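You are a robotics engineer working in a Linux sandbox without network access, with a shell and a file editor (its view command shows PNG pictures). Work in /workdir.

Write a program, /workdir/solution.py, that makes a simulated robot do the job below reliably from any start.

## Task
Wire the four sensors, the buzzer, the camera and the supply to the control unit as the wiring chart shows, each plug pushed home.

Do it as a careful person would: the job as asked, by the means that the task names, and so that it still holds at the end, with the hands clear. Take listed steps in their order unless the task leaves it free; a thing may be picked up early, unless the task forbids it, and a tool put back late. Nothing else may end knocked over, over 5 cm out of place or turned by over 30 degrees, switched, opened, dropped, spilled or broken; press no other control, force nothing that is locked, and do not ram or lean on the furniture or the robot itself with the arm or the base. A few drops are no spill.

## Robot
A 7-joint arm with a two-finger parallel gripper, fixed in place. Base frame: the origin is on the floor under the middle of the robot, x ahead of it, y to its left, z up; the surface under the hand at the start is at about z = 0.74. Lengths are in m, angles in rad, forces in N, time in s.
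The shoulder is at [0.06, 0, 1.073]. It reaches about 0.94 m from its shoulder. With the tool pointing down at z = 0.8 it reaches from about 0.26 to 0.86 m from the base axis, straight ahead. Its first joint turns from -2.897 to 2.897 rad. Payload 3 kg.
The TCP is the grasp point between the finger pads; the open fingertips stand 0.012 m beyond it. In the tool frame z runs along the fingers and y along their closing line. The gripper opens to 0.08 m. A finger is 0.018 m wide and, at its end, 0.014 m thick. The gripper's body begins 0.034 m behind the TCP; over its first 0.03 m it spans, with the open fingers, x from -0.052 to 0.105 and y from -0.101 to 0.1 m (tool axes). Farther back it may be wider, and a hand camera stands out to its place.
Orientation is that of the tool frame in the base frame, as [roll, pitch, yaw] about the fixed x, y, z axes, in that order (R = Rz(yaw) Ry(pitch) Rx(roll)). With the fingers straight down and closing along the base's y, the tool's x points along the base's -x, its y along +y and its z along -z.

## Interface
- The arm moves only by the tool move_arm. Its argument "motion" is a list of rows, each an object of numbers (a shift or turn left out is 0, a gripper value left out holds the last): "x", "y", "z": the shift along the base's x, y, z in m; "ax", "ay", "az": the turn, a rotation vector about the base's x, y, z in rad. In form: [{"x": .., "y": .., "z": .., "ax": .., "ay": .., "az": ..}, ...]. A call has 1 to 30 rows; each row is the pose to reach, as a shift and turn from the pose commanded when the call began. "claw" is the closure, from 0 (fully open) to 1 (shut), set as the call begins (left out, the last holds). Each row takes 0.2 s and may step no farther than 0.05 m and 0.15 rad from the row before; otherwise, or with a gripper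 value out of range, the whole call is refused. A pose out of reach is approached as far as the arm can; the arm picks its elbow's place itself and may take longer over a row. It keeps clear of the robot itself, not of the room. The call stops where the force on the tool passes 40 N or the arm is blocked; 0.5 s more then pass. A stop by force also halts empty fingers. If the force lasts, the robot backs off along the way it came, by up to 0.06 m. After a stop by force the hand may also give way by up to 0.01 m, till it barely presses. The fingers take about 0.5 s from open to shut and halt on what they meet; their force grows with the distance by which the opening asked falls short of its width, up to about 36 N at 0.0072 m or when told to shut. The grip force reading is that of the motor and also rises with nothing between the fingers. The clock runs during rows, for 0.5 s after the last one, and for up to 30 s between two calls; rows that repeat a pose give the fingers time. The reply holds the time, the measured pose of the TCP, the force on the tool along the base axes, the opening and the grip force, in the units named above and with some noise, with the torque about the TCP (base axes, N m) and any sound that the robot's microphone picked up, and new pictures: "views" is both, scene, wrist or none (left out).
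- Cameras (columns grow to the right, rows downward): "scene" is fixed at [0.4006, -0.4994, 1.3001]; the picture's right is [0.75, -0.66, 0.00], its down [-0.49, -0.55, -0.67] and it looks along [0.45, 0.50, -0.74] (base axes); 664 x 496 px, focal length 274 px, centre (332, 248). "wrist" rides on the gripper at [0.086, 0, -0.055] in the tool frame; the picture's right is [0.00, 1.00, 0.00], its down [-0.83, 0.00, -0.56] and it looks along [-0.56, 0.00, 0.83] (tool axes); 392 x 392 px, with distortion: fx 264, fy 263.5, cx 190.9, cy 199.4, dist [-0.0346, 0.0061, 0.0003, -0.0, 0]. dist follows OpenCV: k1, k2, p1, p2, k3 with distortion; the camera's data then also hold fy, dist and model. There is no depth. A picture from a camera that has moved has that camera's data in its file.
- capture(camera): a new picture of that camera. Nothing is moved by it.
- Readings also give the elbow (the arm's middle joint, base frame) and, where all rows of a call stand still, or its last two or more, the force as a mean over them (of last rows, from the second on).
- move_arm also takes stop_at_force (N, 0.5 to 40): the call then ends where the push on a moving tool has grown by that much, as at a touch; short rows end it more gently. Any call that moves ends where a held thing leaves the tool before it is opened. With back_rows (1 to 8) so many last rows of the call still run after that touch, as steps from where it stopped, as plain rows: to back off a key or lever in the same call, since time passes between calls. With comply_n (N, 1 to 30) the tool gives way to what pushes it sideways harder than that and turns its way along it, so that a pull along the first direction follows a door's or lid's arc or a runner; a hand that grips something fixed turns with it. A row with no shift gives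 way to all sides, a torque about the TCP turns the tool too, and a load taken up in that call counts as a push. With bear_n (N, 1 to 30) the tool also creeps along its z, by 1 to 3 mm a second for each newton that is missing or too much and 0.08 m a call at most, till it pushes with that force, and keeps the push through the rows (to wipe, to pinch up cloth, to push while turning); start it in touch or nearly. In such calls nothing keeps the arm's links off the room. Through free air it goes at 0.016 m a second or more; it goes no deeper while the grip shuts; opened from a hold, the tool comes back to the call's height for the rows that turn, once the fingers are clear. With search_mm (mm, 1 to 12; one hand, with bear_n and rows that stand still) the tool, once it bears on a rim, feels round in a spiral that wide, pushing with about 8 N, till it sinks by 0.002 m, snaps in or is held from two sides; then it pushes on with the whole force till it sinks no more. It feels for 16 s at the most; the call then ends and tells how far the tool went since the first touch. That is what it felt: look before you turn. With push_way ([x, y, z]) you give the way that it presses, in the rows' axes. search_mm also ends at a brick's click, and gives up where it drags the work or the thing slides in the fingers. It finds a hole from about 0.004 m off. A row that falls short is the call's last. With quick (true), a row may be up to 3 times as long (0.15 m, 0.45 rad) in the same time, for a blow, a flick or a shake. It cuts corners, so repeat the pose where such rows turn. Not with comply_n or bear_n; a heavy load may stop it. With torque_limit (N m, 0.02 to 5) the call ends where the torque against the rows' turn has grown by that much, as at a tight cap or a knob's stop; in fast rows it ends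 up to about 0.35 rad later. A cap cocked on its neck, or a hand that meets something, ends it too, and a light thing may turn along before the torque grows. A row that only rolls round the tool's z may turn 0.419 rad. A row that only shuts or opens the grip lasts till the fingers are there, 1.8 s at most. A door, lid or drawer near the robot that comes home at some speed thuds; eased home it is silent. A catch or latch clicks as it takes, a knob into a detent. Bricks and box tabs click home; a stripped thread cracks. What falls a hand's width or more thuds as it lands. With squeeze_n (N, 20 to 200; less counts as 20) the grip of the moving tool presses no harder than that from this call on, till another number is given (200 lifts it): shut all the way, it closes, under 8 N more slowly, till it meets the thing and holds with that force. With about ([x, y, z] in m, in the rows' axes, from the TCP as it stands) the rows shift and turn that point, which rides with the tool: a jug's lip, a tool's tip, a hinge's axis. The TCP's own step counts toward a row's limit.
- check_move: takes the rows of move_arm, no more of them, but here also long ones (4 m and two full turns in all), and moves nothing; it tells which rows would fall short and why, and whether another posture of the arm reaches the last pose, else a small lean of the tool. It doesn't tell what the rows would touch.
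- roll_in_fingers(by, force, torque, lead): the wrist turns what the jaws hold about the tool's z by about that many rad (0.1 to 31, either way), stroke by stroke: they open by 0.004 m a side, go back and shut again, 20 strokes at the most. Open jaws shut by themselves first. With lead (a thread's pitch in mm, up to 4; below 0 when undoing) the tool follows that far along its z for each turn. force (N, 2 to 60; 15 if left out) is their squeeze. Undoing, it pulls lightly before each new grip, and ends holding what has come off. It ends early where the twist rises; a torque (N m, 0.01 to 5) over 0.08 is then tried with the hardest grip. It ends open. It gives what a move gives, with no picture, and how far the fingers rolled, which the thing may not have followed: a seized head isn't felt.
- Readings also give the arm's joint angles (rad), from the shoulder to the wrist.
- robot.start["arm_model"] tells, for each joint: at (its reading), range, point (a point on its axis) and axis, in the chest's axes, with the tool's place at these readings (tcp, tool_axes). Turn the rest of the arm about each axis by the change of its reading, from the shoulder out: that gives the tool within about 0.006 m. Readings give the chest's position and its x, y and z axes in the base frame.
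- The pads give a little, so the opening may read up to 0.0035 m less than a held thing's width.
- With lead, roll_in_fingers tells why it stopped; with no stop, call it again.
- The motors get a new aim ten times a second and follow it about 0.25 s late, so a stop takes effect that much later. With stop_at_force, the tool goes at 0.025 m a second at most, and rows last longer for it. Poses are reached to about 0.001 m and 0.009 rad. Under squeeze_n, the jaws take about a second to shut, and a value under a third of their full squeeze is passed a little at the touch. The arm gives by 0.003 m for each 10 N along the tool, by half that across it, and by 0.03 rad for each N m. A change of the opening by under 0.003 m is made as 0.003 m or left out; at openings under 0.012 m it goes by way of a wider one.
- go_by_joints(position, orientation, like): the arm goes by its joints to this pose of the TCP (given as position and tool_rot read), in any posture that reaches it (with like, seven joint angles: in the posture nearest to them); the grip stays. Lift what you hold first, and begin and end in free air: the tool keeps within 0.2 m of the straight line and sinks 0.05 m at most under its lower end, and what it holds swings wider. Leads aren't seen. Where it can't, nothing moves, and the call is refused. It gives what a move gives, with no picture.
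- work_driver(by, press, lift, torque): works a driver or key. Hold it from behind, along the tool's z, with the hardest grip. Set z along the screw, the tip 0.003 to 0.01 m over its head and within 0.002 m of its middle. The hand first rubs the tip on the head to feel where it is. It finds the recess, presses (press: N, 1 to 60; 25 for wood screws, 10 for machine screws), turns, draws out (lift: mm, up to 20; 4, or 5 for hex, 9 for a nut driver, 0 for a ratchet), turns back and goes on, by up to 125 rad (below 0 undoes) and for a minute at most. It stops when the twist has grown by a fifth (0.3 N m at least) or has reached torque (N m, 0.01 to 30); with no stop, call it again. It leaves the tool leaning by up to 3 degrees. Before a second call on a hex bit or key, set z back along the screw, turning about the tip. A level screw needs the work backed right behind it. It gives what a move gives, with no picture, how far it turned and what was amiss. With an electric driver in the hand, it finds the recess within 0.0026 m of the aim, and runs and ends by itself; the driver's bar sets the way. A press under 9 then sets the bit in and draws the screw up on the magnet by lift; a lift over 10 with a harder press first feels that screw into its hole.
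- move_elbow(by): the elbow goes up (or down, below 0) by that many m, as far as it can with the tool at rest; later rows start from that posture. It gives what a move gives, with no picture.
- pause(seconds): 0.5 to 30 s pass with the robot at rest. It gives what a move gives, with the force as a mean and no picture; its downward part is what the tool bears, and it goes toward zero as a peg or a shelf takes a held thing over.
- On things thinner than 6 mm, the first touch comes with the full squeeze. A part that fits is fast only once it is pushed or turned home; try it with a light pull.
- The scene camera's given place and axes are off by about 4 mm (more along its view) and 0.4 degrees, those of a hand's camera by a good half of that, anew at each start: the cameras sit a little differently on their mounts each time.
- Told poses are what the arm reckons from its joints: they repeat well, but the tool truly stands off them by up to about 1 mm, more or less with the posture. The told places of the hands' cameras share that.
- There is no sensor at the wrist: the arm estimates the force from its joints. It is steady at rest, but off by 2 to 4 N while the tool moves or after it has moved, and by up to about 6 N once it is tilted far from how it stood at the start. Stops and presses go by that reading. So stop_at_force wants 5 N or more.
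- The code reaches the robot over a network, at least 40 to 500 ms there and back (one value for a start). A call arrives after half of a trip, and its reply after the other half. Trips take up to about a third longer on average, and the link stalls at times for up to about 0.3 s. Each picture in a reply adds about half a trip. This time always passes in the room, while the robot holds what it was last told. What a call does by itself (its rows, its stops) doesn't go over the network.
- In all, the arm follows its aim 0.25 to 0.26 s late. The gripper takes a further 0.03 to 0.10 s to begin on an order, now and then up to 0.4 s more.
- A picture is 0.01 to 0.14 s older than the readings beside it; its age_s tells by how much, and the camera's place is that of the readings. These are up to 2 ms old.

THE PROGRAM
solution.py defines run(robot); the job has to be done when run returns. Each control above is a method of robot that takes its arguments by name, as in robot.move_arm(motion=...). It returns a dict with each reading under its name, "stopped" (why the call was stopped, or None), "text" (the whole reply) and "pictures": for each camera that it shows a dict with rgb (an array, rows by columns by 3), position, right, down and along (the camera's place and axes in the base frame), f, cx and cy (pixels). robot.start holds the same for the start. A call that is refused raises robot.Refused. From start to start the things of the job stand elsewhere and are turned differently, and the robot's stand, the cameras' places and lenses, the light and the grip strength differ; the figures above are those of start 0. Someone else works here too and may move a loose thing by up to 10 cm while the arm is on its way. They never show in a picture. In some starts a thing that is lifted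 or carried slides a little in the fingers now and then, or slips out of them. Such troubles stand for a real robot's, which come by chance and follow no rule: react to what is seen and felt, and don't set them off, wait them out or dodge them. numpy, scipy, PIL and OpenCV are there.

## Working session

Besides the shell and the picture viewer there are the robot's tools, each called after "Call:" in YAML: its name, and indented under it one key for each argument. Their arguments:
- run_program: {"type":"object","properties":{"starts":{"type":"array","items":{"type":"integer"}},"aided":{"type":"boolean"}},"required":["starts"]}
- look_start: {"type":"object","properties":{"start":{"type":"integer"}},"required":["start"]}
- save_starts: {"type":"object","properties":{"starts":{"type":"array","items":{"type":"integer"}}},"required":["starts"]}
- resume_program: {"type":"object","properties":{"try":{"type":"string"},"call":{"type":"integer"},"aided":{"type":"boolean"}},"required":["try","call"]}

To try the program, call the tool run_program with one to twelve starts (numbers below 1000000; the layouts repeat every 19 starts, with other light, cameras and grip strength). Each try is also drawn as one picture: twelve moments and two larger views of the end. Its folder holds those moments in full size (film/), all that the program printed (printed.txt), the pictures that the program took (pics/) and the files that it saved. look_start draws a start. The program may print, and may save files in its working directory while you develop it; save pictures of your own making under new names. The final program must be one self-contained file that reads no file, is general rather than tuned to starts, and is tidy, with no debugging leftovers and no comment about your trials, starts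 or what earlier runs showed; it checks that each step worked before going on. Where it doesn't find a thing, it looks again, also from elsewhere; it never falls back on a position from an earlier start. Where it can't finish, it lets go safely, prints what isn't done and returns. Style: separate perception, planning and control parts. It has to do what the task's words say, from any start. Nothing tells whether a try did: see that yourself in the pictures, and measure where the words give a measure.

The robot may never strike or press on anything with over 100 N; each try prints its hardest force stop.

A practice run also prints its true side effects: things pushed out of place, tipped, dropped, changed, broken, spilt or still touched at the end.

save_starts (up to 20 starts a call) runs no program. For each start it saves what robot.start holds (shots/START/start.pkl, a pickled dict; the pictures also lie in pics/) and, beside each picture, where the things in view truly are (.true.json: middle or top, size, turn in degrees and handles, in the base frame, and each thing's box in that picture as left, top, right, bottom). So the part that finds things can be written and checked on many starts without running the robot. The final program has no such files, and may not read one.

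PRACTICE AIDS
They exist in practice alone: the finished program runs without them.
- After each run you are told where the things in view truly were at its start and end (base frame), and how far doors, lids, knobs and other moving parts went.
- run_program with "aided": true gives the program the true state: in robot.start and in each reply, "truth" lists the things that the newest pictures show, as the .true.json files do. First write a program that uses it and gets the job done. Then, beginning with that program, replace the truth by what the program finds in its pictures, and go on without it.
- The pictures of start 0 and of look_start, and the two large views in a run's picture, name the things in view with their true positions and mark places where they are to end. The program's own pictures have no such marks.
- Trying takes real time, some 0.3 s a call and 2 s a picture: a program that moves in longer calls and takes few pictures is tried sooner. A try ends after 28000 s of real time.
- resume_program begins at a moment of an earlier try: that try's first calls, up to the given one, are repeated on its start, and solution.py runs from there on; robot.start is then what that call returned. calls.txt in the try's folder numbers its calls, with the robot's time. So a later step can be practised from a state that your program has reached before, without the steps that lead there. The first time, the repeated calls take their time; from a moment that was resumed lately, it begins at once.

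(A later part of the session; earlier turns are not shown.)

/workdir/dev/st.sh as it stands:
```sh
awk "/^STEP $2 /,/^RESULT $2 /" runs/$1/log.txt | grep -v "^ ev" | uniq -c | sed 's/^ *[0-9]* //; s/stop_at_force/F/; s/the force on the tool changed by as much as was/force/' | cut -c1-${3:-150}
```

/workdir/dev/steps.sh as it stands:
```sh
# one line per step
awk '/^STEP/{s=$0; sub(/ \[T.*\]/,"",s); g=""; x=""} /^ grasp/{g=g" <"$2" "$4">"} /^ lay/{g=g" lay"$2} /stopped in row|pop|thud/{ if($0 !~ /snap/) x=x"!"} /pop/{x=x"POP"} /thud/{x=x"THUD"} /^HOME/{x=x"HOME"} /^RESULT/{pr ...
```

View /workdir/tmp/a.png

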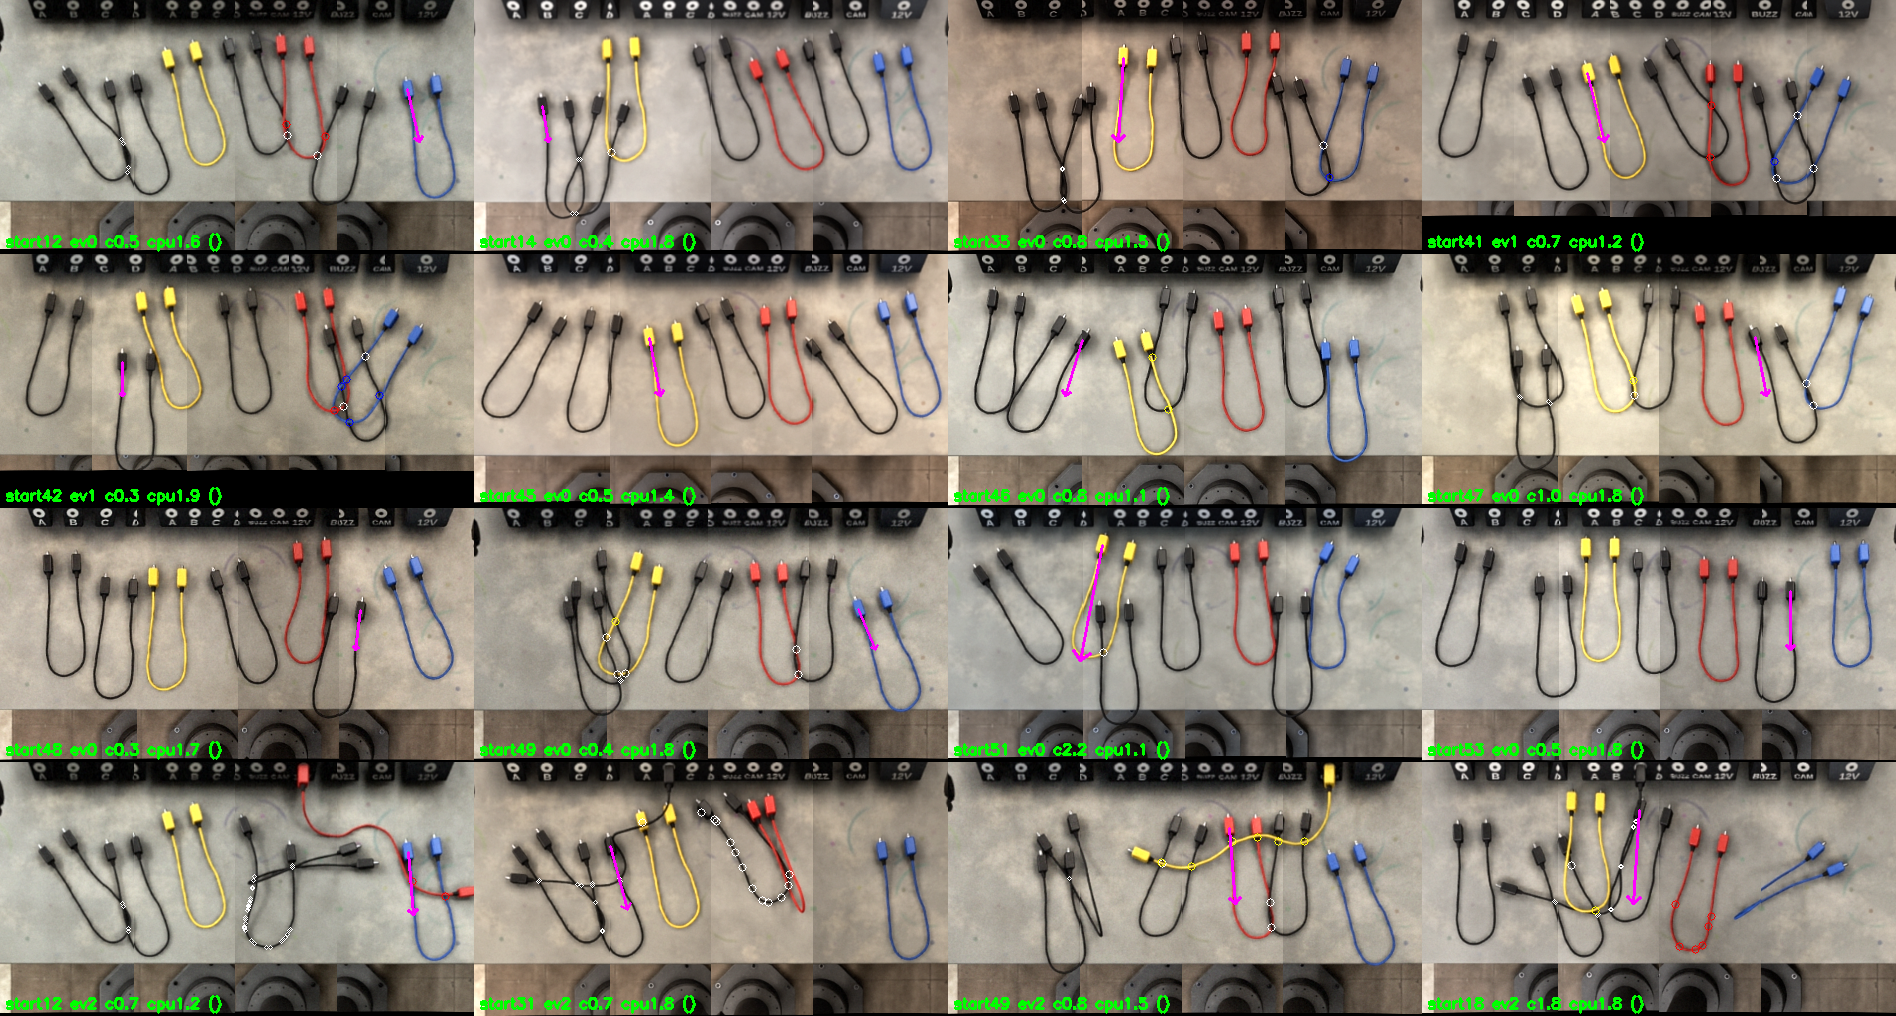

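Call:
run_program:
  starts: [12,50,22,42,25,47,49,35,18,14]
  aided: true

```text
start 12: the program ran to its end; ended at 2537 s after 1355 calls; force stops 0; side effects: wp power lead a on the floor; wp power lead b on the floor; picture: runs/017_start12/film.png
truly, at the start (base frame, m): black lead middle [0.144, 0.553, 0.744]; black plug middle [0.138, 0.673, 0.748], turned -10.0 degrees; black plug middle [0.187, 0.663, 0.748], turned -12.0 degrees; black lead middle [0.187, 0.483, 0.744]; black plug middle [0.221, 0.598, 0.748], turned -30.0 degrees; black plug middle [0.263, 0.573, 0.748], turned -31.0 degrees; black lead middle [0.387, 0.384, 0.744]; black plug middle [0.422, 0.5, 0.748], turned -29.0 degrees; black plug middle [0.463, 0.472, 0.748], turned -30.0 degrees; black lead middle [0.419, 0.224, 0.745]; black plug middle [0.506, 0.3, 0.748], turned -65.0 degrees; black plug middle [0.535, 0.26, 0.748], turned -62.0 degrees; blue lead middle [0.549, 0.116, 0.743]; blue plug middle [0.596, 0.225, 0.748], turned -36.0 degrees; blue plug middle [0.637, 0.195, 0.748], turned -36.0 degrees; yellow lead middle [0.297, 0.448, 0.743]
truly, at the end (base frame, m): black lead middle [0.227, 0.611, 0.758]; black plug middle [0.219, 0.763, 0.774], turned -45.0 degrees; black plug middle [0.382, 0.6, 0.774], turned -115.0 degrees; black lead middle [0.312, 0.542, 0.767]; black plug middle [0.297, 0.685, 0.774], turned -44.0 degrees; black lead middle [0.321, 0.508, 0.756]; black lead middle [0.259, 0.577, 0.757]; black plug middle [0.258, 0.724, 0.774], turned -45.0 degrees; blue lead middle [0.507, 0.395, 0.758]; blue plug middle [0.595, 0.387, 0.774], turned -45.0 degrees; blue plug middle [0.49, 0.493, 0.774], turned -45.0 degrees; yellow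 lead middle [0.505, 0.325, 0.753]; yellow plug middle [0.517, 0.466, 0.774], turned -45.0 degrees; yellow plug middle [0.644, 0.338, 0.774], turned -46.0 degrees
Not done: no plug in unit 12V, no plug in supply.

start 50: the program ran to its end; ended at 2759 s after 1344 calls; force stops 0; side effects: none; picture: runs/017_start50/film.png
truly, at the start (base frame, m): black lead middle [0.144, 0.553, 0.744]; black plug middle [0.138, 0.673, 0.748], turned -10.0 degrees; black plug middle [0.187, 0.663, 0.748], turned -12.0 degrees; black lead middle [0.187, 0.483, 0.744]; black plug middle [0.221, 0.598, 0.748], turned -30.0 degrees; black plug middle [0.263, 0.573, 0.748], turned -31.0 degrees; black lead middle [0.387, 0.384, 0.744]; black plug middle [0.422, 0.5, 0.748], turned -29.0 degrees; black plug middle [0.463, 0.472, 0.748], turned -30.0 degrees; black lead middle [0.419, 0.224, 0.745]; black plug middle [0.506, 0.3, 0.748], turned -65.0 degrees; black plug middle [0.535, 0.26, 0.748], turned -62.0 degrees; blue lead middle [0.549, 0.116, 0.743]; blue plug middle [0.596, 0.225, 0.748], turned -36.0 degrees; blue plug middle [0.637, 0.195, 0.748], turned -36.0 degrees; yellow lead middle [0.297, 0.448, 0.743]
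truly, at the end (base frame, m): black lead middle [0.262, 0.537, 0.744]; black plug middle [0.181, 0.62, 0.748], turned -131.0 degrees; black plug middle [0.204, 0.631, 0.75], turned -156.0 degrees; black lead middle [0.301, 0.537, 0.756]; black plug middle [0.436, 0.546, 0.774], turned 135.0 degrees; black plug middle [0.297, 0.686, 0.774], turned -45.0 degrees; black lead middle [0.361, 0.497, 0.765]; black plug middle [0.462, 0.519, 0.774], turned 135.0 degrees; black plug middle [0.336, 0.646, 0.774], turned -43.0 degrees; black lead middle [0.224, 0.616, 0.758]; black plug middle [0.219, 0.763, 0.774], turned -44.0 degrees; black plug middle [0.382, 0.6, 0.774], turned -113.0 degrees; blue lead middle [0.462, 0.369, 0.767]; blue plug middle [0.595, 0.387, 0.774], turned -45.0 degrees; blue plug middle [0.489, 0.493, 0.775], turned 60.0 degrees; yellow lead middle [0.506, 0.324, 0.755]
Not done: no plug in sensor B, no plug in unit B.

start 22: the program ran to its end; ended at 1405 s after 619 calls; force stops 0; side effects: none; picture: runs/017_start22/film.png
truly, at the start (base frame, m): black lead middle [0.142, 0.55, 0.743]; black plug middle [0.227, 0.634, 0.748], turned -57.0 degrees; black plug middle [0.254, 0.592, 0.748], turned -57.0 degrees; black lead middle [0.226, 0.384, 0.743]; black plug middle [0.258, 0.499, 0.748], turned -28.0 degrees; black plug middle [0.302, 0.476, 0.748], turned -28.0 degrees; black lead middle [0.43, 0.254, 0.743]; black plug middle [0.432, 0.368, 0.748], turned -18.0 degrees; black plug middle [0.484, 0.366, 0.748], turned -14.0 degrees; black lead middle [0.497, 0.084, 0.746]; black plug middle [0.534, 0.201, 0.748], turned -30.0 degrees; black plug middle [0.582, 0.165, 0.748], turned -33.0 degrees;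 blue lead middle [0.532, 0.085, 0.744]; blue plug middle [0.631, 0.149, 0.748], turned -71.0 degrees; blue plug middle [0.651, 0.101, 0.748], turned -65.0 degrees; yellow lead middle [0.313, 0.328, 0.743]
truly, at the end (base frame, m): black lead middle [0.265, 0.504, 0.756]; black plug middle [0.254, 0.657, 0.774], turned -44.0 degrees; black plug middle [0.417, 0.494, 0.774], turned -46.0 degrees; black lead middle [0.325, 0.448, 0.756]; black plug middle [0.471, 0.44, 0.774], turned -45.0 degrees; black plug middle [0.332, 0.579, 0.774], turned 135.0 degrees; black lead middle [0.358, 0.401, 0.76]; black plug middle [0.371, 0.541, 0.774], turned -45.0 degrees; black plug middle [0.498, 0.413, 0.774], turned -45.0 degrees; black lead middle [0.298, 0.467, 0.756]; black plug middle [0.293, 0.618, 0.774], turned -45.0 degrees; black plug middle [0.444, 0.467, 0.774], turned -45.0 degrees; blue lead middle [0.496, 0.259, 0.756]; blue plug middle [0.63, 0.281, 0.774], turned 135.0 degrees; blue plug middle [0.525, 0.386, 0.774], turned 155.0 degrees; yellow lead middle [0.553, 0.213, 0.769]
All fourteen plugs are home.

start 42: the program ran to its end; ended at 1636 s after 690 calls; force stops 0; side effects: none; picture: runs/017_start42/film.png
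truly, at the start (base frame, m): black lead middle [0.184, 0.568, 0.743]; black plug middle [0.268, 0.653, 0.748], turned -57.0 degrees; black plug middle [0.295, 0.611, 0.748], turned -57.0 degrees; black lead middle [0.22, 0.391, 0.743]; black plug middle [0.287, 0.49, 0.748], turned -46.0 degrees; black plug middle [0.321, 0.454, 0.748], turned -46.0 degrees; black lead middle [0.437, 0.324, 0.743]; black plug middle [0.485, 0.433, 0.748], turned -36.0 degrees; black plug middle [0.526, 0.404, 0.748], turned -36.0 degrees; black lead middle [0.543, 0.147, 0.744]; black plug middle [0.577, 0.26, 0.748], turned -29.0 degrees; black plug middle [0.623, 0.237, 0.748], turned -31.0 degrees; blue lead middle [0.568, 0.158, 0.746]; blue plug middle [0.677, 0.206, 0.748], turned -79.0 degrees; blue plug middle [0.687, 0.156, 0.748], turned -78.0 degrees; yellow lead middle [0.349, 0.423, 0.743]
truly, at the end (base frame, m): black lead middle [0.307, 0.539, 0.758]; black plug middle [0.453, 0.53, 0.774], turned 134.0 degrees; black plug middle [0.29, 0.693, 0.774], turned -44.0 degrees; black lead middle [0.383, 0.472, 0.772]; black plug middle [0.506, 0.475, 0.775], turned 135.0 degrees; black plug middle [0.367, 0.615, 0.774], turned -45.0 degrees; black lead middle [0.394, 0.436, 0.753]; black plug middle [0.406, 0.576, 0.774], turned -44.0 degrees; black plug middle [0.534, 0.449, 0.774], turned -45.0 degrees; black lead middle [0.34, 0.51, 0.754]; black plug middle [0.48, 0.502, 0.774], turned -45.0 degrees; black plug middle [0.328, 0.654, 0.774], turned -45.0 degrees; blue lead middle [0.541, 0.286, 0.765]; blue plug middle [0.561, 0.422, 0.774], turned 135.0 degrees; blue plug middle [0.666, 0.317, 0.774], turned -45.0 degrees; yellow lead middle [0.58, 0.25,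 0.755]
All fourteen plugs are home.

start 25: the program ran to its end; ended at 1436 s after 632 calls; force stops 0; side effects: none; picture: runs/017_start25/film.png
truly, at the start (base frame, m): black lead middle [0.492, 0.24, 0.743]; black plug middle [0.61, 0.251, 0.748], turned -97.0 degrees; black plug middle [0.604, 0.201, 0.748], turned -97.0 degrees; black lead middle [0.484, 0.157, 0.743]; black plug middle [0.603, 0.152, 0.748], turned -104.0 degrees; black plug middle [0.591, 0.104, 0.748], turned -104.0 degrees; black lead middle [0.491, -0.041, 0.749]; black plug middle [0.61, -0.03, 0.748], turned -100.0 degrees; black plug middle [0.601, -0.079, 0.748], turned -100.0 degrees; black lead middle [0.397, -0.239, 0.744]; black plug middle [0.516, -0.235, 0.748], turned -101.0 degrees; black plug middle [0.507, -0.284, 0.748], turned -100.0 degrees; blue lead middle [0.41, -0.349, 0.743]; blue plug middle [0.529, -0.339, 0.748], turned -97.0 degrees; blue plug middle [0.523, -0.389, 0.748], turned -97.0 degrees; yellow lead middle [0.412, -0.017, 0.743]
truly, at the end (base frame, m): black lead middle [0.547, 0.164, 0.758]; black plug middle [0.645, 0.054, 0.774], turned 90.0 degrees; black plug middle [0.644, 0.285, 0.774], turned -89.0 degrees; black lead middle [0.549, 0.085, 0.771]; black plug middle [0.645, -0.022, 0.774], turned -90.0 degrees; black plug middle [0.644, 0.175, 0.775], turned 90.0 degrees; black lead middle [0.537, 0.034, 0.757]; black plug middle [0.645, 0.12, 0.774], turned -90.0 degrees; black plug middle [0.645, -0.06, 0.774], turned -91.0 degrees; black lead middle [0.541, 0.12, 0.756]; black plug middle [0.645, 0.23, 0.774], turned -89.0 degrees; black plug middle [0.645, 0.016, 0.774], turned -91.0 degrees; blue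 lead middle [0.545, -0.188, 0.77]; blue plug middle [0.645, -0.247, 0.775], turned 90.0 degrees; blue plug middle [0.645, -0.098, 0.774], turned -90.0 degrees; yellow lead middle [0.538, -0.231, 0.754]
All fourteen plugs are home.

start 47: the program ran to its end; ended at 1863 s after 771 calls; force stops 0; side effects: none; picture: runs/017_start47/film.png
truly, at the start (base frame, m): black lead middle [0.231, 0.388, 0.743]; black plug middle [0.292, 0.49, 0.748], turned -43.0 degrees; black plug middle [0.329, 0.457, 0.748], turned -43.0 degrees; black lead middle [0.305, 0.464, 0.745]; black plug middle [0.342, 0.576, 0.748], turned -33.0 degrees; black plug middle [0.384, 0.548, 0.748], turned -33.0 degrees; black lead middle [0.458, 0.313, 0.744]; black plug middle [0.532, 0.405, 0.748], turned -48.0 degrees; black plug middle [0.565, 0.368, 0.748], turned -49.0 degrees; black lead middle [0.586, 0.1, 0.744]; black plug middle [0.617, 0.219, 0.748], turned -21.0 degrees; black plug middle [0.653, 0.189, 0.748], turned -22.0 degrees; blue lead middle [0.68, 0.089, 0.743]; blue plug middle [0.772, 0.163, 0.748], turned -62.0 degrees; blue plug middle [0.795, 0.119, 0.748], turned -63.0 degrees; yellow lead middle [0.397, 0.367, 0.744]
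truly, at the end (base frame, m): black lead middle [0.335, 0.514, 0.768]; black plug middle [0.488, 0.494, 0.775], turned -45.0 degrees; black plug middle [0.325, 0.657, 0.774], turned 135.0 degrees; black lead middle [0.423, 0.489, 0.765]; black plug middle [0.542, 0.44, 0.774], turned -45.0 degrees; black plug middle [0.403, 0.58, 0.774], turned -45.0 degrees; black lead middle [0.43, 0.4, 0.759]; black plug middle [0.569, 0.413, 0.775], turned 134.0 degrees; black plug middle [0.442, 0.541, 0.774], turned 135.0 degrees; black lead middle [0.364, 0.48, 0.769]; black plug middle [0.515, 0.467, 0.774], turned -45.0 degrees; black plug middle [0.363, 0.618, 0.775], turned 135.0 degrees; blue lead middle [0.571, 0.255, 0.753]; blue plug middle [0.596, 0.386, 0.774], turned -45.0 degrees; blue plug middle [0.701, 0.281, 0.774], turned -45.0 degrees; yellow lead middle [0.651, 0.267, 0.752]
All fourteen plugs are home.

start 49: the program ran to its end; ended at 1588 s after 685 calls; force stops 0; side effects: none; picture: runs/017_start49/film.png
truly, at the start (base frame, m): black lead middle [0.113, 0.529, 0.745]; black plug middle [0.152, 0.639, 0.748], turned -35.0 degrees; black plug middle [0.2, 0.613, 0.749], turned -35.0 degrees; black lead middle [0.161, 0.559, 0.744]; black plug middle [0.186, 0.653, 0.748], turned -44.0 degrees; black plug middle [0.256, 0.659, 0.748], turned -38.0 degrees; black lead middle [0.273, 0.446, 0.743]; black plug middle [0.366, 0.52, 0.748], turned -64.0 degrees; black plug middle [0.388, 0.475, 0.748], turned -64.0 degrees; black lead middle [0.43, 0.298, 0.744]; black plug middle [0.499, 0.391, 0.748], turned -51.0 degrees; black plug middle [0.535, 0.358, 0.748], turned -53.0 degrees; blue lead middle [0.491, 0.159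, 0.743]; blue plug middle [0.519, 0.275, 0.748], turned -26.0 degrees; blue plug middle [0.564, 0.253, 0.748], turned -26.0 degrees; yellow lead middle [0.2, 0.536, 0.744]
truly, at the end (base frame, m): black lead middle [0.2, 0.645, 0.759]; black plug middle [0.347, 0.635, 0.774], turned 135.0 degrees; black plug middle [0.184, 0.799, 0.774], turned -45.0 degrees; black lead middle [0.287, 0.543, 0.754]; black plug middle [0.3, 0.682, 0.774], turned -45.0 degrees; black plug middle [0.427, 0.554, 0.774], turned 82.0 degrees; black lead middle [0.223, 0.617, 0.767]; black plug middle [0.374, 0.609, 0.774], turned -46.0 degrees; black plug middle [0.222, 0.759, 0.775], turned 135.0 degrees; black lead middle [0.256, 0.589, 0.771]; black plug middle [0.401, 0.582, 0.774], turned -45.0 degrees; black plug middle [0.261, 0.721, 0.775], turned 135.0 degrees; blue lead middle [0.429, 0.396, 0.759]; blue plug middle [0.559, 0.422, 0.775], turned -45.0 degrees; blue plug middle [0.454, 0.528, 0.774], turned -45.0 degrees; yellow lead middle [0.468, 0.362, 0.756]
All fourteen plugs are home.

start 35: the program ran to its end; ended at 1686 s after 705 calls; force stops 0; side effects: none; picture: runs/017_start35/film.png
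truly, at the start (base frame, m): black lead middle [0.246, 0.451, 0.744]; black plug middle [0.291, 0.564, 0.748], turned -33.0 degrees; black plug middle [0.328, 0.533, 0.748], turned -31.0 degrees; black lead middle [0.295, 0.402, 0.744]; black plug middle [0.366, 0.481, 0.748], turned -59.0 degrees; black plug middle [0.396, 0.477, 0.748], turned -46.0 degrees; black lead middle [0.511, 0.323, 0.743]; black plug middle [0.561, 0.431, 0.748], turned -37.0 degrees; black plug middle [0.601, 0.401, 0.748], turned -37.0 degrees; black lead middle [0.597, 0.14, 0.744]; black plug middle [0.644, 0.257, 0.748], turned -30.0 degrees; black plug middle [0.668, 0.223, 0.748], turned -26.0 degrees; blue lead middle [0.664, 0.109, 0.744]; blue plug middle [0.75, 0.192, 0.748], turned -56.0 degrees; blue plug middle [0.775, 0.15, 0.748], turned -58.0 degrees; yellow lead middle [0.414, 0.387, 0.743]
truly, at the end (base frame, m): black lead middle [0.463, 0.451, 0.77]; black plug middle [0.604, 0.449, 0.775], turned -45.0 degrees; black plug middle [0.477, 0.576, 0.774], turned 135.0 degrees; black lead middle [0.37, 0.54, 0.754]; black plug middle [0.361, 0.693, 0.774], turned -44.0 degrees; black plug middle [0.523, 0.53, 0.774], turned -46.0 degrees; black lead middle [0.433, 0.47, 0.755]; black plug middle [0.438, 0.615, 0.774], turned -45.0 degrees; black plug middle [0.577, 0.476, 0.774], turned -46.0 degrees; black lead middle [0.402, 0.505, 0.755]; black plug middle [0.399, 0.654, 0.774], turned -45.0 degrees; black plug middle [0.55, 0.503, 0.774], turned -46.0 degrees; blue lead middle [0.616, 0.287, 0.769]; blue plug middle [0.737, 0.317, 0.774], turned 135.0 degrees; blue plug middle [0.631, 0.422, 0.774], turned -45.0 degrees; yellow lead middle [0.647, 0.253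, 0.755]
All fourteen plugs are home.

start 18: the program ran to its end; ended at 1630 s after 690 calls; force stops 0; side effects: none; picture: runs/017_start18/film.png
truly, at the start (base frame, m): black lead middle [0.446, 0.318, 0.743]; black plug middle [0.562, 0.346, 0.748], turned -88.0 degrees; black plug middle [0.563, 0.296, 0.748], turned -88.0 degrees; black lead middle [0.422, 0.139, 0.743]; black plug middle [0.522, 0.204, 0.748], turned -69.0 degrees; black plug middle [0.54, 0.158, 0.748], turned -69.0 degrees; black lead middle [0.484, 0.033, 0.743]; black plug middle [0.603, 0.025, 0.748], turned -106.0 degrees; black plug middle [0.59, -0.023, 0.748], turned -106.0 degrees; black lead middle [0.437, -0.192, 0.744]; black plug middle [0.557, -0.178, 0.748], turned -95.0 degrees; black plug middle [0.548, -0.227, 0.748], turned -96.0 degrees; blue lead middle [0.437, -0.275, 0.744]; blue plug middle [0.55, -0.31, 0.748], turned -118.0 degrees; blue plug middle [0.527, -0.355, 0.748], turned -119.0 degrees; yellow lead middle [0.501, 0.118, 0.749]
truly, at the end (base frame, m): black lead middle [0.548, 0.214, 0.76]; black plug middle [0.645, 0.104, 0.774], turned 90.0 degrees; black plug middle [0.645, 0.335, 0.774], turned -90.0 degrees; black lead middle [0.545, 0.177, 0.769]; black plug middle [0.645, 0.066, 0.774], turned -90.0 degrees; black plug middle [0.644, 0.28, 0.775], turned 90.0 degrees; black lead middle [0.541, 0.118, 0.752]; black plug middle [0.645, 0.225, 0.774], turned -89.0 degrees; black plug middle [0.645, 0.028, 0.774], turned -90.0 degrees; black lead middle [0.598, 0.075, 0.755]; black plug middle [0.645, -0.01, 0.774], turned -90.0 degrees; black plug middle [0.645, 0.17, 0.774], turned -90.0 degrees; blue lead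 middle [0.606, -0.135, 0.752]; blue plug middle [0.644, -0.197, 0.775], turned -90.0 degrees; blue plug middle [0.645, -0.048, 0.774], turned -90.0 degrees; yellow lead middle [0.543, -0.193, 0.765]
All fourteen plugs are home.

start 14: the program ran to its end; ended at 1536 s after 682 calls; force stops 0; side effects: none; picture: runs/017_start14/film.png
truly, at the start (base frame, m): black lead middle [0.092, 0.521, 0.745]; black plug middle [0.151, 0.63, 0.748], turned -36.0 degrees; black plug middle [0.179, 0.593, 0.748], turned -36.0 degrees; black lead middle [0.128, 0.486, 0.744]; black plug middle [0.219, 0.563, 0.748], turned -57.0 degrees; black plug middle [0.242, 0.52, 0.748], turned -64.0 degrees; black lead middle [0.377, 0.381, 0.743]; black plug middle [0.408, 0.496, 0.748], turned -27.0 degrees; black plug middle [0.453, 0.473, 0.748], turned -27.0 degrees; black lead middle [0.521, 0.249, 0.743]; black plug middle [0.553, 0.364, 0.748], turned -27.0 degrees; black plug middle [0.597, 0.341, 0.748], turned -27.0 degrees; blue lead middle [0.585, 0.15, 0.743]; blue plug middle [0.626, 0.261, 0.748], turned -32.0 degrees; blue plug middle [0.668, 0.235, 0.748], turned -32.0 degrees; yellow lead middle [0.243, 0.516, 0.743]
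truly, at the end (base frame, m): black lead middle [0.322, 0.507, 0.761]; black plug middle [0.335, 0.647, 0.775], turned -45.0 degrees; black plug middle [0.463, 0.519, 0.774], turned -45.0 degrees; black lead middle [0.247, 0.612, 0.762]; black plug middle [0.382, 0.6, 0.774], turned 134.0 degrees; black lead middle [0.26, 0.575, 0.756]; black plug middle [0.258, 0.724, 0.774], turned -45.0 degrees; black plug middle [0.409, 0.573, 0.774], turned -45.0 degrees; black lead middle [0.291, 0.542, 0.759]; black plug middle [0.297, 0.686, 0.774], turned -45.0 degrees; black plug middle [0.436, 0.546, 0.774], turned -45.0 degrees; blue lead middle [0.526, 0.402, 0.752]; blue plug middle [0.595, 0.387, 0.774], turned -45.0 degrees; blue plug middle [0.49, 0.492, 0.774], turned -45.0 degrees; yellow lead middle [0.51, 0.322, 0.753]; yellow plug middle [0.517, 0.466, 0.774], turned -45.0 degrees
All fourteen plugs are home.
```

```bash
cd /workdir; for s in 12 50; do echo "== $s"; sh dev/steps.sh 017_start$s | sed 's/ #[0-9]*//; s/,8.0)/)/g; s/  */ /g'; done
```

```text
== 12
1 ev 0 aside blue(128,-303) h10 s0.84 <plug 0.08> lay(220,-323) ok
2 ev 3 aside black(148,-235) h-17 s0.74 <plug 0.00> lay(220,-215) ok
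3 ev 5 aside black(140,-186) h-18 s0.71 <plug 0.00> lay(240,-266) ok
4 ev 7 unit12V/supply red(65,-137) h10 s0.72 <plug 0.04> ok
5 ev 10 aside black(189,-242) h-69 s0.75 <cord 5.86> lay(230,-122) !! ok
6 ev 14 aside black(127,-128) h-36 s0.51 doubt 0.87 <plug 0.58> lay(220,-48) ok
7 ev 17 supply red(314,-98) h41 s0.00 <cord 5.20> lay(240,-178) !! FAIL
8 ev 21 supply red(320,-99) h47 s0.00 <cord 6.70> lay(240,-179) !! FAIL
9 ev 25 supply red(324,-101) h82 s0.00 <cord 5.82> lay(240,-171) !! FAIL
10 ev 29 supply red(329,-113) h88 s0.00 <cord 7.58> lay(240,-173) !!! FAIL
11 ev 33 supply red(329,-113) h88 s0.00 <cord 9.78> lay(240,-173) !! FAIL
12 ev 37 supply red(329,-132) h88 s0.00 <cord 5.49> lay(240,-172) !! FAIL
13 ev 41 supply red(313,-166) h50 s0.00 <cord 5.00> lay(240,-176) !! FAIL
14 ev 45 supply red(310,-171) h41 s0.00 <cord 6.70> lay(240,-171) !! FAIL
15 ev 49 supply red(309,-174) h36 s0.00 <cord 8.20> lay(240,-174) !! FAIL
16 ev 53 supply red(312,-171) h47 s0.00 <cord 9.50> lay(240,-171) !! FAIL
17 ev 57 supply red(314,-171) h47 s0.00 <cord 11.20> lay(240,-171) !! FAIL
18 ev 61 supply red(307,-186) h27 s0.00 <cord 6.50> lay(240,-176) !POP ok
19 ev 65 unitCAM/camera yellow(65,74,11.0) h7 s0.73 <plug 0.18> ok
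20 ev 68 unitCAM yellow(149,51) h84 s0.72 <plug 0.18> ! ok
21 ev 72 sensorC/unitC black(118,179) h14 s0.71 <plug 0.00> ok
22 ev 75 unitC black(168,-39) h-81 s0.71 doubt 0.14 <plug 0.06> ok
23 ev 78 sensorD/unitD black(121,-1) h-21 s0.71 <plug 0.00> ok
24 ev 81 unitD black(151,-143) h-69 s0.67 <plug 0.59> ok
25 ev 84 sensorA/unitA black(150,283) h70 s0.66 <cord 5.52> lay(130,343) ok
26 ev 88 sensorA/unitA black(113,291) h56 s0.74 <plug 0.00> ok
27 ev 91 sensorA black(179,366) h81 s0.76 <plug 0.00> ok
28 ev 94 aside black(203,-105) h-36 s0.66 <cord 5.20> lay(220,-35) ! ok
29 ev 98 unitBUZZ/buzzer blue(131,-356) h29 s0.86 <plug 0.16> ok
30 ev 102 buzzer blue(176,-349) h-63 s0.83 <plug 0.25> ok
31 ev 106 sensorB/unitB black(234,-52) h-48 s0.68 <cord 8.52> ! FAIL
32 ev 110 sensorB/unitB black(252,-58) h-54 s0.56 <cord 5.00> lay(240,-128) !! ok
33 ev 114 sensorB/unitB black(229,-72) h-17 s0.71 <plug 0.00> ok
34 ev 117 sensorB black(176,322) h93 s0.72 <plug 0.52> ok
sim 2536.6 real time 3988 cpu 231
== 50
1 ev 0 aside blue(130,-303) h9 s0.71 <plug 0.00> lay(220,-313) ok
2 ev 3 aside black(149,-235) h-17 s0.66 <plug 0.00> lay(220,-215) ok
3 ev 5 aside black(141,-186) h-20 s0.66 <plug 0.00> lay(240,-256) ok
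4 ev 7 unit12V/supply red(67,-134) h8 s0.47 <plug 0.06> ok
5 ev 11 unit12V red(146,-6) h70 s0.55 doubt 0.45 <plug 1.27> lay(110,-116) ok
6 ev 15 unit12V red(103,-106) h86 s0.51 <plug 0.67> ok
7 ev 17 unitCAM/camera yellow(66,73) h17 s0.56 <plug 0.08> ok
8 ev 20 unitCAM yellow(144,21) h76 s0.66 <plug 0.12> ok
9 ev 23 sensorC/unitC black(120,179) h13 s0.61 <plug 0.00> ok
10 ev 26 unitC black(222,32) h-82 s0.71 doubt 0.10 <plug 0.00> ok
11 ev 28 sensorD/unitD black(72,-46) h26 s0.58 <plug 0.25> ok
12 ev 30 unitD black(185,-70) h-92 s0.61 <plug 0.00> ok
13 ev 32 unitBUZZ/buzzer blue(213,-306) h29 s0.78 <plug 0.07> ok
14 ev 36 unitBUZZ blue(77,130) h93 s0.52 doubt 0.46 <cord 4.55> lay(180,-10) !!!!!!!!! FAIL
15 ev 39 unitBUZZ blue(168,46,13.5) h116 s0.73 <plug 0.47> ! ok
16 ev 41 sensorA/unitA black(148,273) h96 s0.58 <plug 7.09> ! FAIL
17 ev 44 sensorA/unitA black(121,264) h70 s0.68 <plug 7.80> ! FAIL
18 ev 47 sensorA/unitA black(149,273) h96 s0.59 <reversed 7.68> ! FAIL
19 ev 50 sensorA/unitA black(120,264) h70 s0.66 <reversed 8.18> ! FAIL
20 ev 53 sensorA/unitA black(149,273) h97 s0.62 <plug 8.47> ! FAIL
21 ev 56 sensorA/unitA black(120,264) h68 s0.65 <plug 8.25> ! FAIL
22 ev 59 aside black(149,272) h96 s0.61 <reversed 8.36> ! FAIL
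23 ev 62 aside black(119,265) h68 s0.65 <reversed 8.56> ! FAIL
24 ev 65 sensorA/unitA black(218,-243) h-70 s0.67 doubt 0.10 <cord 7.72> ! FAIL
25 ev 68 sensorA/unitA black(217,-243) h-70 s0.68 doubt 0.12 <cord 9.35> ! FAIL
26 ev 71 sensorA/unitA black(233,-245) h-73 s0.61 doubt 0.12 <cord 7.58> ! FAIL
27 ev 74 sensorA/unitA black(233,-245) h-73 s0.57 doubt 0.18 <cord 9.13> ! FAIL
28 ev 77 sensorA/unitA black(150,273) h97 s0.63 <plug 7.66> ! FAIL
29 ev 80 sensorA/unitA black(119,263) h68 s0.66 <plug 8.66> ! FAIL
30 ev 83 sensorA/unitA black(216,-244) h-67 s0.65 doubt 0.28 <cord 11.26> ! FAIL
31 ev 86 sensorA/unitA black(234,-244) h-73 s0.55 doubt 0.25 <cord 10.65> lay(210,-324) !! ok
32 ev 90 sensorA/unitA black(201,-326) h-72 s0.66 doubt 0.99 <plug 4.85> ! FAIL
33 ev 94 sensorA/unitA black(219,-320) h-76 s0.58 doubt 0.47 <cord 4.80> lay(240,-260) ok
34 ev 98 sensorA/unitA black(66,427) h-158 s0.54 doubt 0.49 FAIL
35 ev 101 sensorA/unitA black(215,339) h87 s0.71 <plug 0.00> ok
36 ev 103 sensorA black(176,366) h86 s0.68 <plug 0.00> ok
37 ev 105 sensorB/unitB black(119,264) h67 s0.64 <cord 9.80> ! FAIL
38 ev 108 sensorB/unitB black(144,272) h90 s0.56 <reversed 16.38> ! FAIL
39 ev 111 sensorB/unitB black(119,265) h68 s0.65 <cord 10.80> ! FAIL
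40 ev 114 sensorB/unitB black(144,272) h92 s0.57 <plug 17.53> ! FAIL
41 ev 117 sensorB/unitB black(120,264) h67 s0.66 <cord 13.59> ! FAIL
42 ev 120 sensorB/unitB black(144,271) h91 s0.53 <cord 18.91> FAIL
43 ev 123 sensorB/unitB black(120,263) h66 s0.61 <cord 16.06> ! FAIL
44 ev 126 sensorB/unitB black(144,271) h91 s0.56 <reversed 19.17> ! FAIL
45 ev 129 sensorB/unitB black(119,263) h68 s0.62 <cord 15.88> ! FAIL
46 ev 132 sensorB/unitB black(145,271) h92 s0.57 <plug 18.66> ! FAIL
47 ev 135 sensorB/unitB black(145,270) h92 s0.53 <reversed 20.49> ! FAIL
48 ev 138 sensorB/unitB black(120,262) h67 s0.65 <reversed 16.39> ! FAIL
sim 2758.7 real time 3943 cpu 147
```

```bash
cd /workdir; for s in 22 42 25 47 49 35 18 14; do echo "$s: steps $(grep -c ^STEP runs/017_start$s/log.txt) fails $(grep -c FAIL runs/017_start$s/log.txt) cord $(grep -c 'grasp cord' runs/017_start$s/log.txt) rev $(grep -c 'grasp reversed' runs/017_start$s/log.txt) thud $(grep -c thud runs/017_start$s/log.txt) $(tail -n1 runs/017_start$s/log.txt)"; done
```

```text
22: steps 18 fails 0 cord 0 rev 0 thud 0 sim 1405.0 real time 2454 cpu 56
42: steps 19 fails 0 cord 0 rev 0 thud 0 sim 1635.3 real time 2743 cpu 88
25: steps 19 fails 0 cord 0 rev 0 thud 0 sim 1435.6 real time 2407 cpu 68
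47: steps 23 fails 1 cord 2 rev 0 thud 0 sim 1862.9 real time 3065 cpu 77
49: steps 21 fails 0 cord 0 rev 0 thud 0 sim 1587.5 real time 2796 cpu 75
35: steps 22 fails 0 cord 2 rev 0 thud 0 sim 1685.5 real time 2698 cpu 74
18: steps 22 fails 0 cord 0 rev 0 thud 0 sim 1629.7 real time 2693 cpu 76
14: steps 21 fails 0 cord 0 rev 0 thud 0 sim 1533.2 real time 2560 cpu 67
```

```bash
cd /workdir; python3 dev/sv.py 0.62 4 017_start12:5,7,10,14,17,21,61,65 017_start50:5,7,11,17,23,32,36,41 && echo ok
```

```text
ok
```

View /workdir/tmp/a.png

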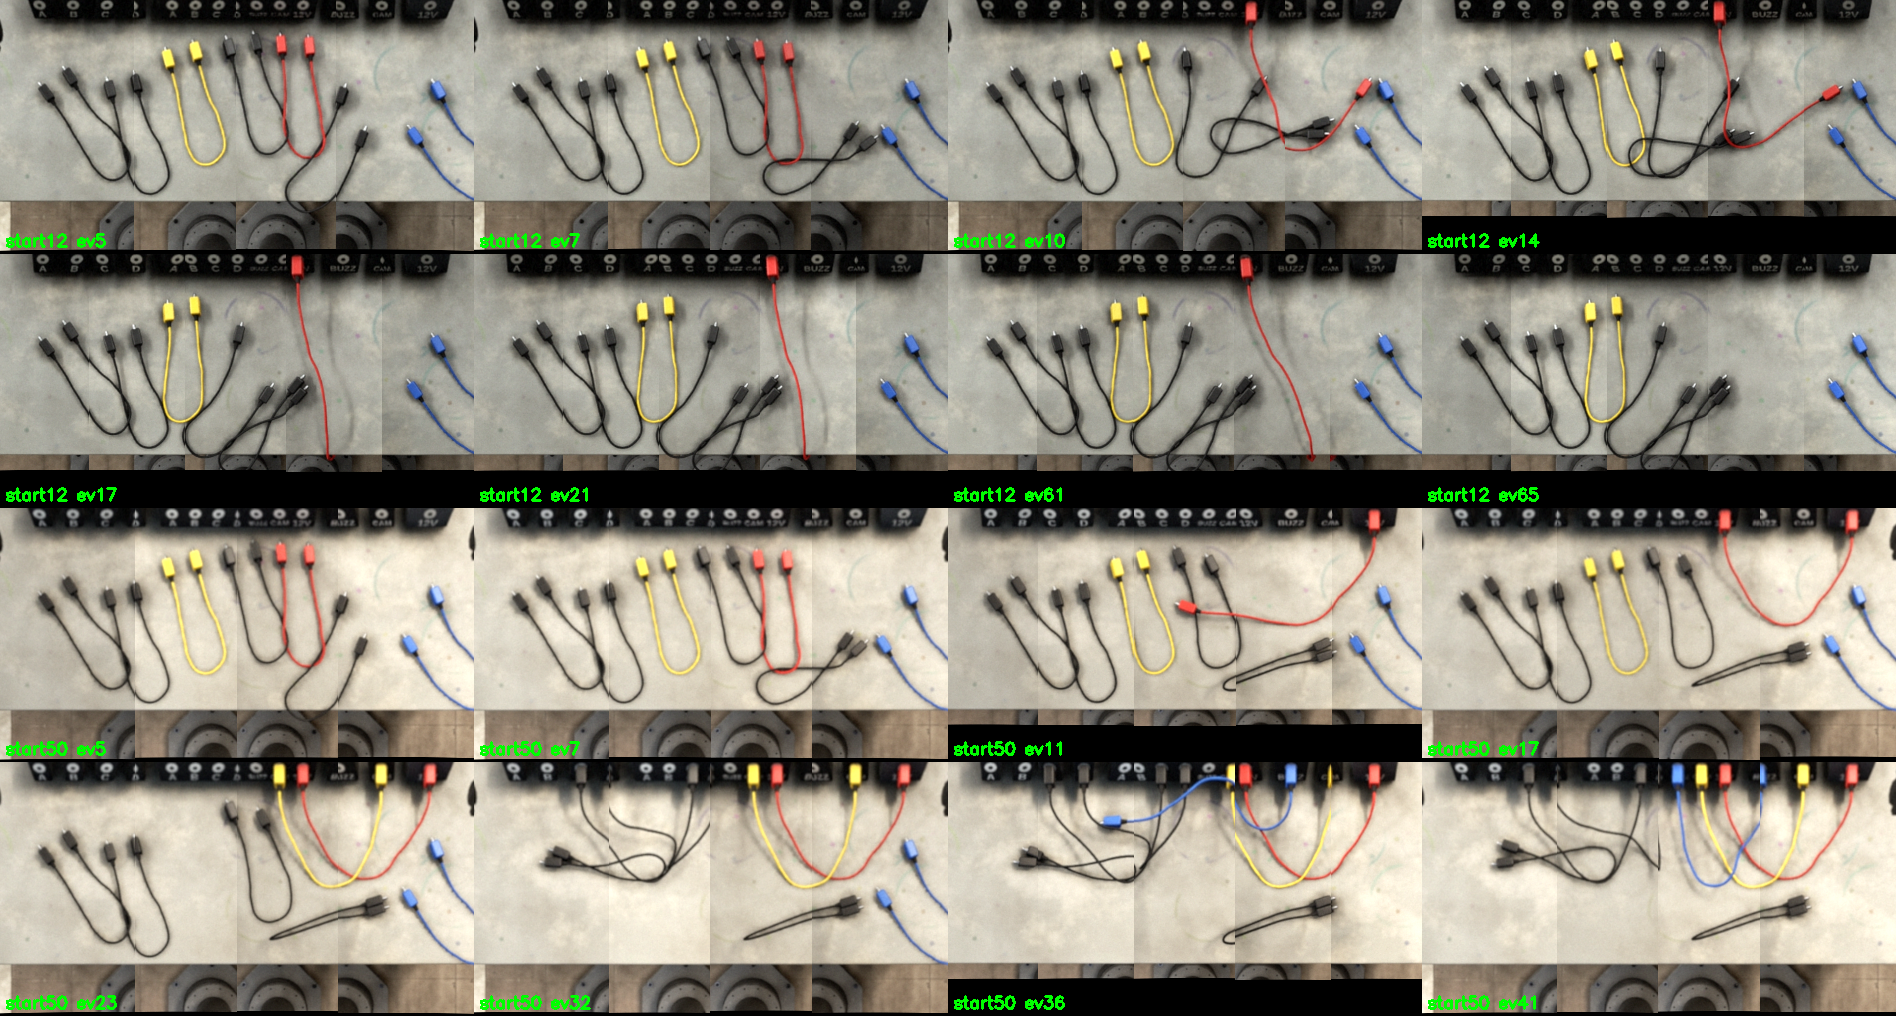

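```bash
cd /workdir; sh dev/st.sh 017_start12 7 170; sh dev/st.sh 017_start12 18 170; for k in 16 24 26 31 33; do sh dev/st.sh 017_start50 $k 140; done
```

```text
STEP 7 ev 17 #212 supply red(314,-98,8.0) h41 p0 s0.00 doubt 0.00
 grasp cord cost 5.20 off -37.6 rise 6.0 open 17 lean 0 roll 0 red(314,-98,8.0) h41 p0 s0.00
  #221 t436 17 {'claw': 0.79} (310,-161,80.1) w16.8 F [-0.5, -0.6, 0.9]   
  #222 t439 3 {'F': 8} (310,-160,31.9) w16.8 F [0.1, 0.2, 1.2]   
  #223 t441 9 {'F': 7} (309,-160,14.2) w16.8 F [0.6, 0.3, -0.3]   
  #224 t443 3 {'claw': 1.0} (309,-160,14.2) w2.9 F [0.5, 0.3, -0.4]   
 lay (240,-178,8.0) h41
  #225 t444 2 {'F': 8} (314,-168,27.0) w2.9 F [3.2, 5.1, 0.5]   stopped in row 1: force aske
  #226 t446 2 {'F': 8} (314,-170,31.3) w2.9 F [4.2, 5.6, 0.5]   stopped in row 1: force aske
  #227 t447 6 {'F': 6} (314,-169,15.5) w2.9 F [5.0, 4.8, 0.7]   
  #228 t450 3 {'claw': 0.79} (312,-169,16.3) w17.1 F [0.4, -1.5, -0.5]   
  #229 t455 5 {'F': 8} (317,-170,128.3) w17.1 F [0.0, 1.0, -1.6]   
RESULT 7 FAIL 1
STEP 18 ev 61 #601 supply red(307,-186,8.0) h27 p0 s0.00 doubt 0.00
 grasp cord cost 6.50 off -10.3 rise 14.0 open 17 lean 0 roll 0 red(307,-186,8.0) h27 p0 s0.00
  #610 t1075 13 {'claw': 0.79} (302,-219,80.2) w17.1 F [0.3, -0.1, 0.3]   
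  #611 t1077 3 {'F': 8} (302,-220,40.0) w17.1 F [0.6, 0.6, -0.2]   
  #612 t1079 9 {'F': 7} (301,-219,22.2) w17.1 F [1.6, 0.2, 0.8]   
  #613 t1081 3 {'claw': 1.0} (302,-219,22.0) w2.9 F [1.5, 0.1, 0.3]   
 lay (240,-176,8.0) h27
  #614 t1083 4 {'F': 8} (309,-224,52.9) w2.9 F [1.1, 0.2, -0.8] pop  stopped in row 2: force aske
  #615 t1086 3 {'F': 8} (319,-227,93.4) w2.9 F [0.7, -0.9, -1.3]   
  #616 t1090 4 {'F': 8} (235,-210,93.0) w2.9 F [0.5, -0.2, 1.2]   
  #617 t1094 19 {'F': 6} (235,-210,23.1) w2.9 F [0.5, 0.6, -0.3]   
  #618 t1096 3 {'claw': 0.79} (235,-210,23.1) w17.1 F [0.4, 0.6, -0.3]   
  #619 t1101 5 {'F': 8} (235,-210,129.8) w17.1 F [1.0, 0.3, -2.1]   
RESULT 18 ok 1
STEP 16 ev 41 #548 sensorA/unitA black(148,273,8.0) h96 p0 s0.58 [T0 e-0.6,0.8,-2.0 dh180 tp0] doubt 0.00
 grasp plug cost 7.09 off 0.0 rise 11.5 open 21 lean 12 roll -0 black(148,274,8.0) h97 p0 s0.76 [T0 e-1.0,1.2,-2.0 dh-179 tp0]
  #560 t1288 8 {'claw': 0.74} (147,274,80.4) w20.9 F [0.2, -0.7, -0.4]   
  #561 t1291 3 {'F': 8} (147,274,37.5) w20.9 F [0.3, -0.4, -0.8]   
  #562 t1293 9 {'F': 7} (147,274,32.0) w20.9 F [0.3, -2.3, -0.5]   stopped in row 5: force aske
  #563 t1294 3 {'claw': 0.74} (147,274,32.0) w20.9 F [0.0, -1.6, -0.6]   
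  #564 t1299 5 {'F': 8} (147,274,129.0) w20.9 F [0.8, -0.9, 0.2]   
RESULT 16 FAIL 10
STEP 24 ev 65 #736 sensorA/unitA black(218,-243,8.0) h-70 p0 s0.67 [T7 e1.4,-1.6,-2.0 dh92 tp0] doubt 0.10
 grasp cord cost 7.72 off -39.2 rise 4.0 open 17 lean 0 roll 0 black(218,-243,8.0) h-70 p0 s0.67 [T7 e1.4,-1.6,-2.0 dh92 tp0]
  #745 t1628 9 {'claw': 0.79} (229,-205,80.1) w16.9 F [-0.1, -1.5, -0.6]   
  #746 t1631 3 {'F': 8} (227,-205,33.4) w16.9 F [-0.1, -0.1, 0.1]   
  #747 t1634 9 {'F': 7} (227,-206,18.5) w16.9 F [-0.5, -1.2, 4.2]   stopped in row 9: force aske
  #748 t1635 3 {'claw': 0.79} (227,-206,18.6) w16.9 F [-0.5, -1.1, 4.5]   
  #749 t1641 5 {'F': 8} (227,-206,129.7) w16.9 F [-1.6, 0.6, -0.1]   
RESULT 24 FAIL 10
STEP 26 ev 71 #779 sensorA/unitA black(233,-245,8.0) h-73 p0 s0.61 [T6 e1.5,0.1,-2.0 dh179 tp0] doubt 0.12
 grasp cord cost 7.58 off -38.5 rise 4.0 open 17 lean 0 roll 0 black(233,-245,8.0) h-73 p0 s0.61 [T6 e1.5,0.1,-2.0 dh179 tp0]
  #788 t1710 9 {'claw': 0.79} (242,-208,80.3) w16.9 F [-0.1, -0.8, 0.5]   
  #789 t1712 3 {'F': 8} (243,-208,33.1) w16.9 F [-0.4, 0.0, 0.5]   
  #790 t1715 9 {'F': 7} (242,-208,18.2) w16.9 F [-0.5, -0.1, 4.6]   stopped in row 9: force aske
  #791 t1716 3 {'claw': 0.79} (242,-208,18.3) w16.9 F [0.1, 0.0, 3.2]   
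  #792 t1722 5 {'F': 8} (242,-208,129.3) w16.9 F [0.8, -0.2, 1.1]   
RESULT 26 FAIL 10
STEP 31 ev 86 #891 sensorA/unitA black(234,-244,8.0) h-73 p0 s0.55 [T6 e1.8,0.6,-2.0 dh-174 tp0] doubt 0.25
 grasp cord cost 10.65 off -117.1 rise 4.0 open 17 lean 0 roll 0 black(234,-244,8.0) h-73 p0 s0.55 [T6 e1.8,0.6,-2.0 dh-174 tp0]
  #900 t1904 9 {'claw': 0.79} (252,-127,80.0) w17.4 F [-1.6, -2.2, 1.5]   
  #901 t1907 3 {'F': 8} (252,-127,33.1) w17.4 F [1.3, -1.5, 1.4]   
  #902 t1909 9 {'F': 7} (252,-127,14.5) w17.4 F [-1.4, -0.2, 0.4]   
  #903 t1911 7 {'F': 5} (251,-127,14.5) w17.4 F [-1.1, -0.2, 0.3]   stopped in row 3: force aske
  #904 t1912 2 {} (251,-127,15.4) w17.4 F [-1.2, 0.4, 0.5]   
  #905 t1913 3 {'claw': 1.0} (251,-127,15.4) w2.7 F [-0.9, -0.3, 0.5]   
 lay (210,-324,8.0) h-73
  #906 t1917 4 {'F': 8} (258,-109,82.7) w2.7 F [-0.2, -1.4, 0.0]   
  #907 t1922 5 {'F': 8} (228,-206,83.0) w2.7 F [-1.0, -0.6, 0.2]   
  #908 t1927 19 {'F': 6} (227,-207,15.0) w2.7 F [-0.3, -0.5, 3.2]   stopped in row 19: force ask
  #909 t1928 3 {'claw': 0.79} (227,-207,15.0) w16.7 F [-0.2, -0.3, 1.1]   
  #910 t1934 5 {'F': 8} (227,-207,129.4) w16.7 F [-1.0, -2.5, -0.3]   
RESULT 31 ok 10
STEP 33 ev 94 #962 sensorA/unitA black(219,-320,8.0) h-76 p0 s0.58 [T6 e0.8,-1.4,-2.0 dh109 tp0] doubt 0.47
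 grasp cord cost 4.80 off -87.3 rise 20.0 open 17 lean 0 roll 0 black(219,-320,8.0) h-76 p0 s0.58 [T6 e0.8,-1.4,-2.0 dh109 tp0]
  #971 t2023 9 {'claw': 0.79} (227,-232,79.6) w17.2 F [-1.2, -1.6, 0.2]   
  #972 t2025 3 {'F': 8} (227,-231,46.7) w17.2 F [-0.9, -0.6, 1.0]   
  #973 t2028 9 {'F': 7} (227,-233,27.2) w17.2 F [-0.8, -2.3, 1.5]   
  #974 t2029 3 {'claw': 1.0} (227,-233,27.3) w2.7 F [-0.9, -2.1, 1.4]   
 lay (240,-260,8.0) h-76
  #975 t2033 4 {'F': 8} (232,-214,99.5) w2.7 F [0.3, -0.3, -1.5]   
  #976 t2036 3 {'F': 8} (249,-172,99.0) w2.7 F [-0.8, 0.7, 0.0]   
  #977 t2040 19 {'F': 6} (249,-172,29.1) w2.7 F [-0.7, -1.3, 1.5]   
  #978 t2042 3 {'claw': 0.79} (249,-172,29.1) w16.7 F [-0.8, -1.2, 1.3]   
  #979 t2046 5 {'F': 8} (249,-172,129.8) w16.7 F [-2.1, -0.9, -1.0]   
RESULT 33 ok 10
```

```bash
cd /workdir; python3 dev/ev.py 1.2 4 017_start50:42 017_start50:66.0,66.1 017_start12:18 017_start12:11.0,11.1 && echo ok
```

```text
ok
```

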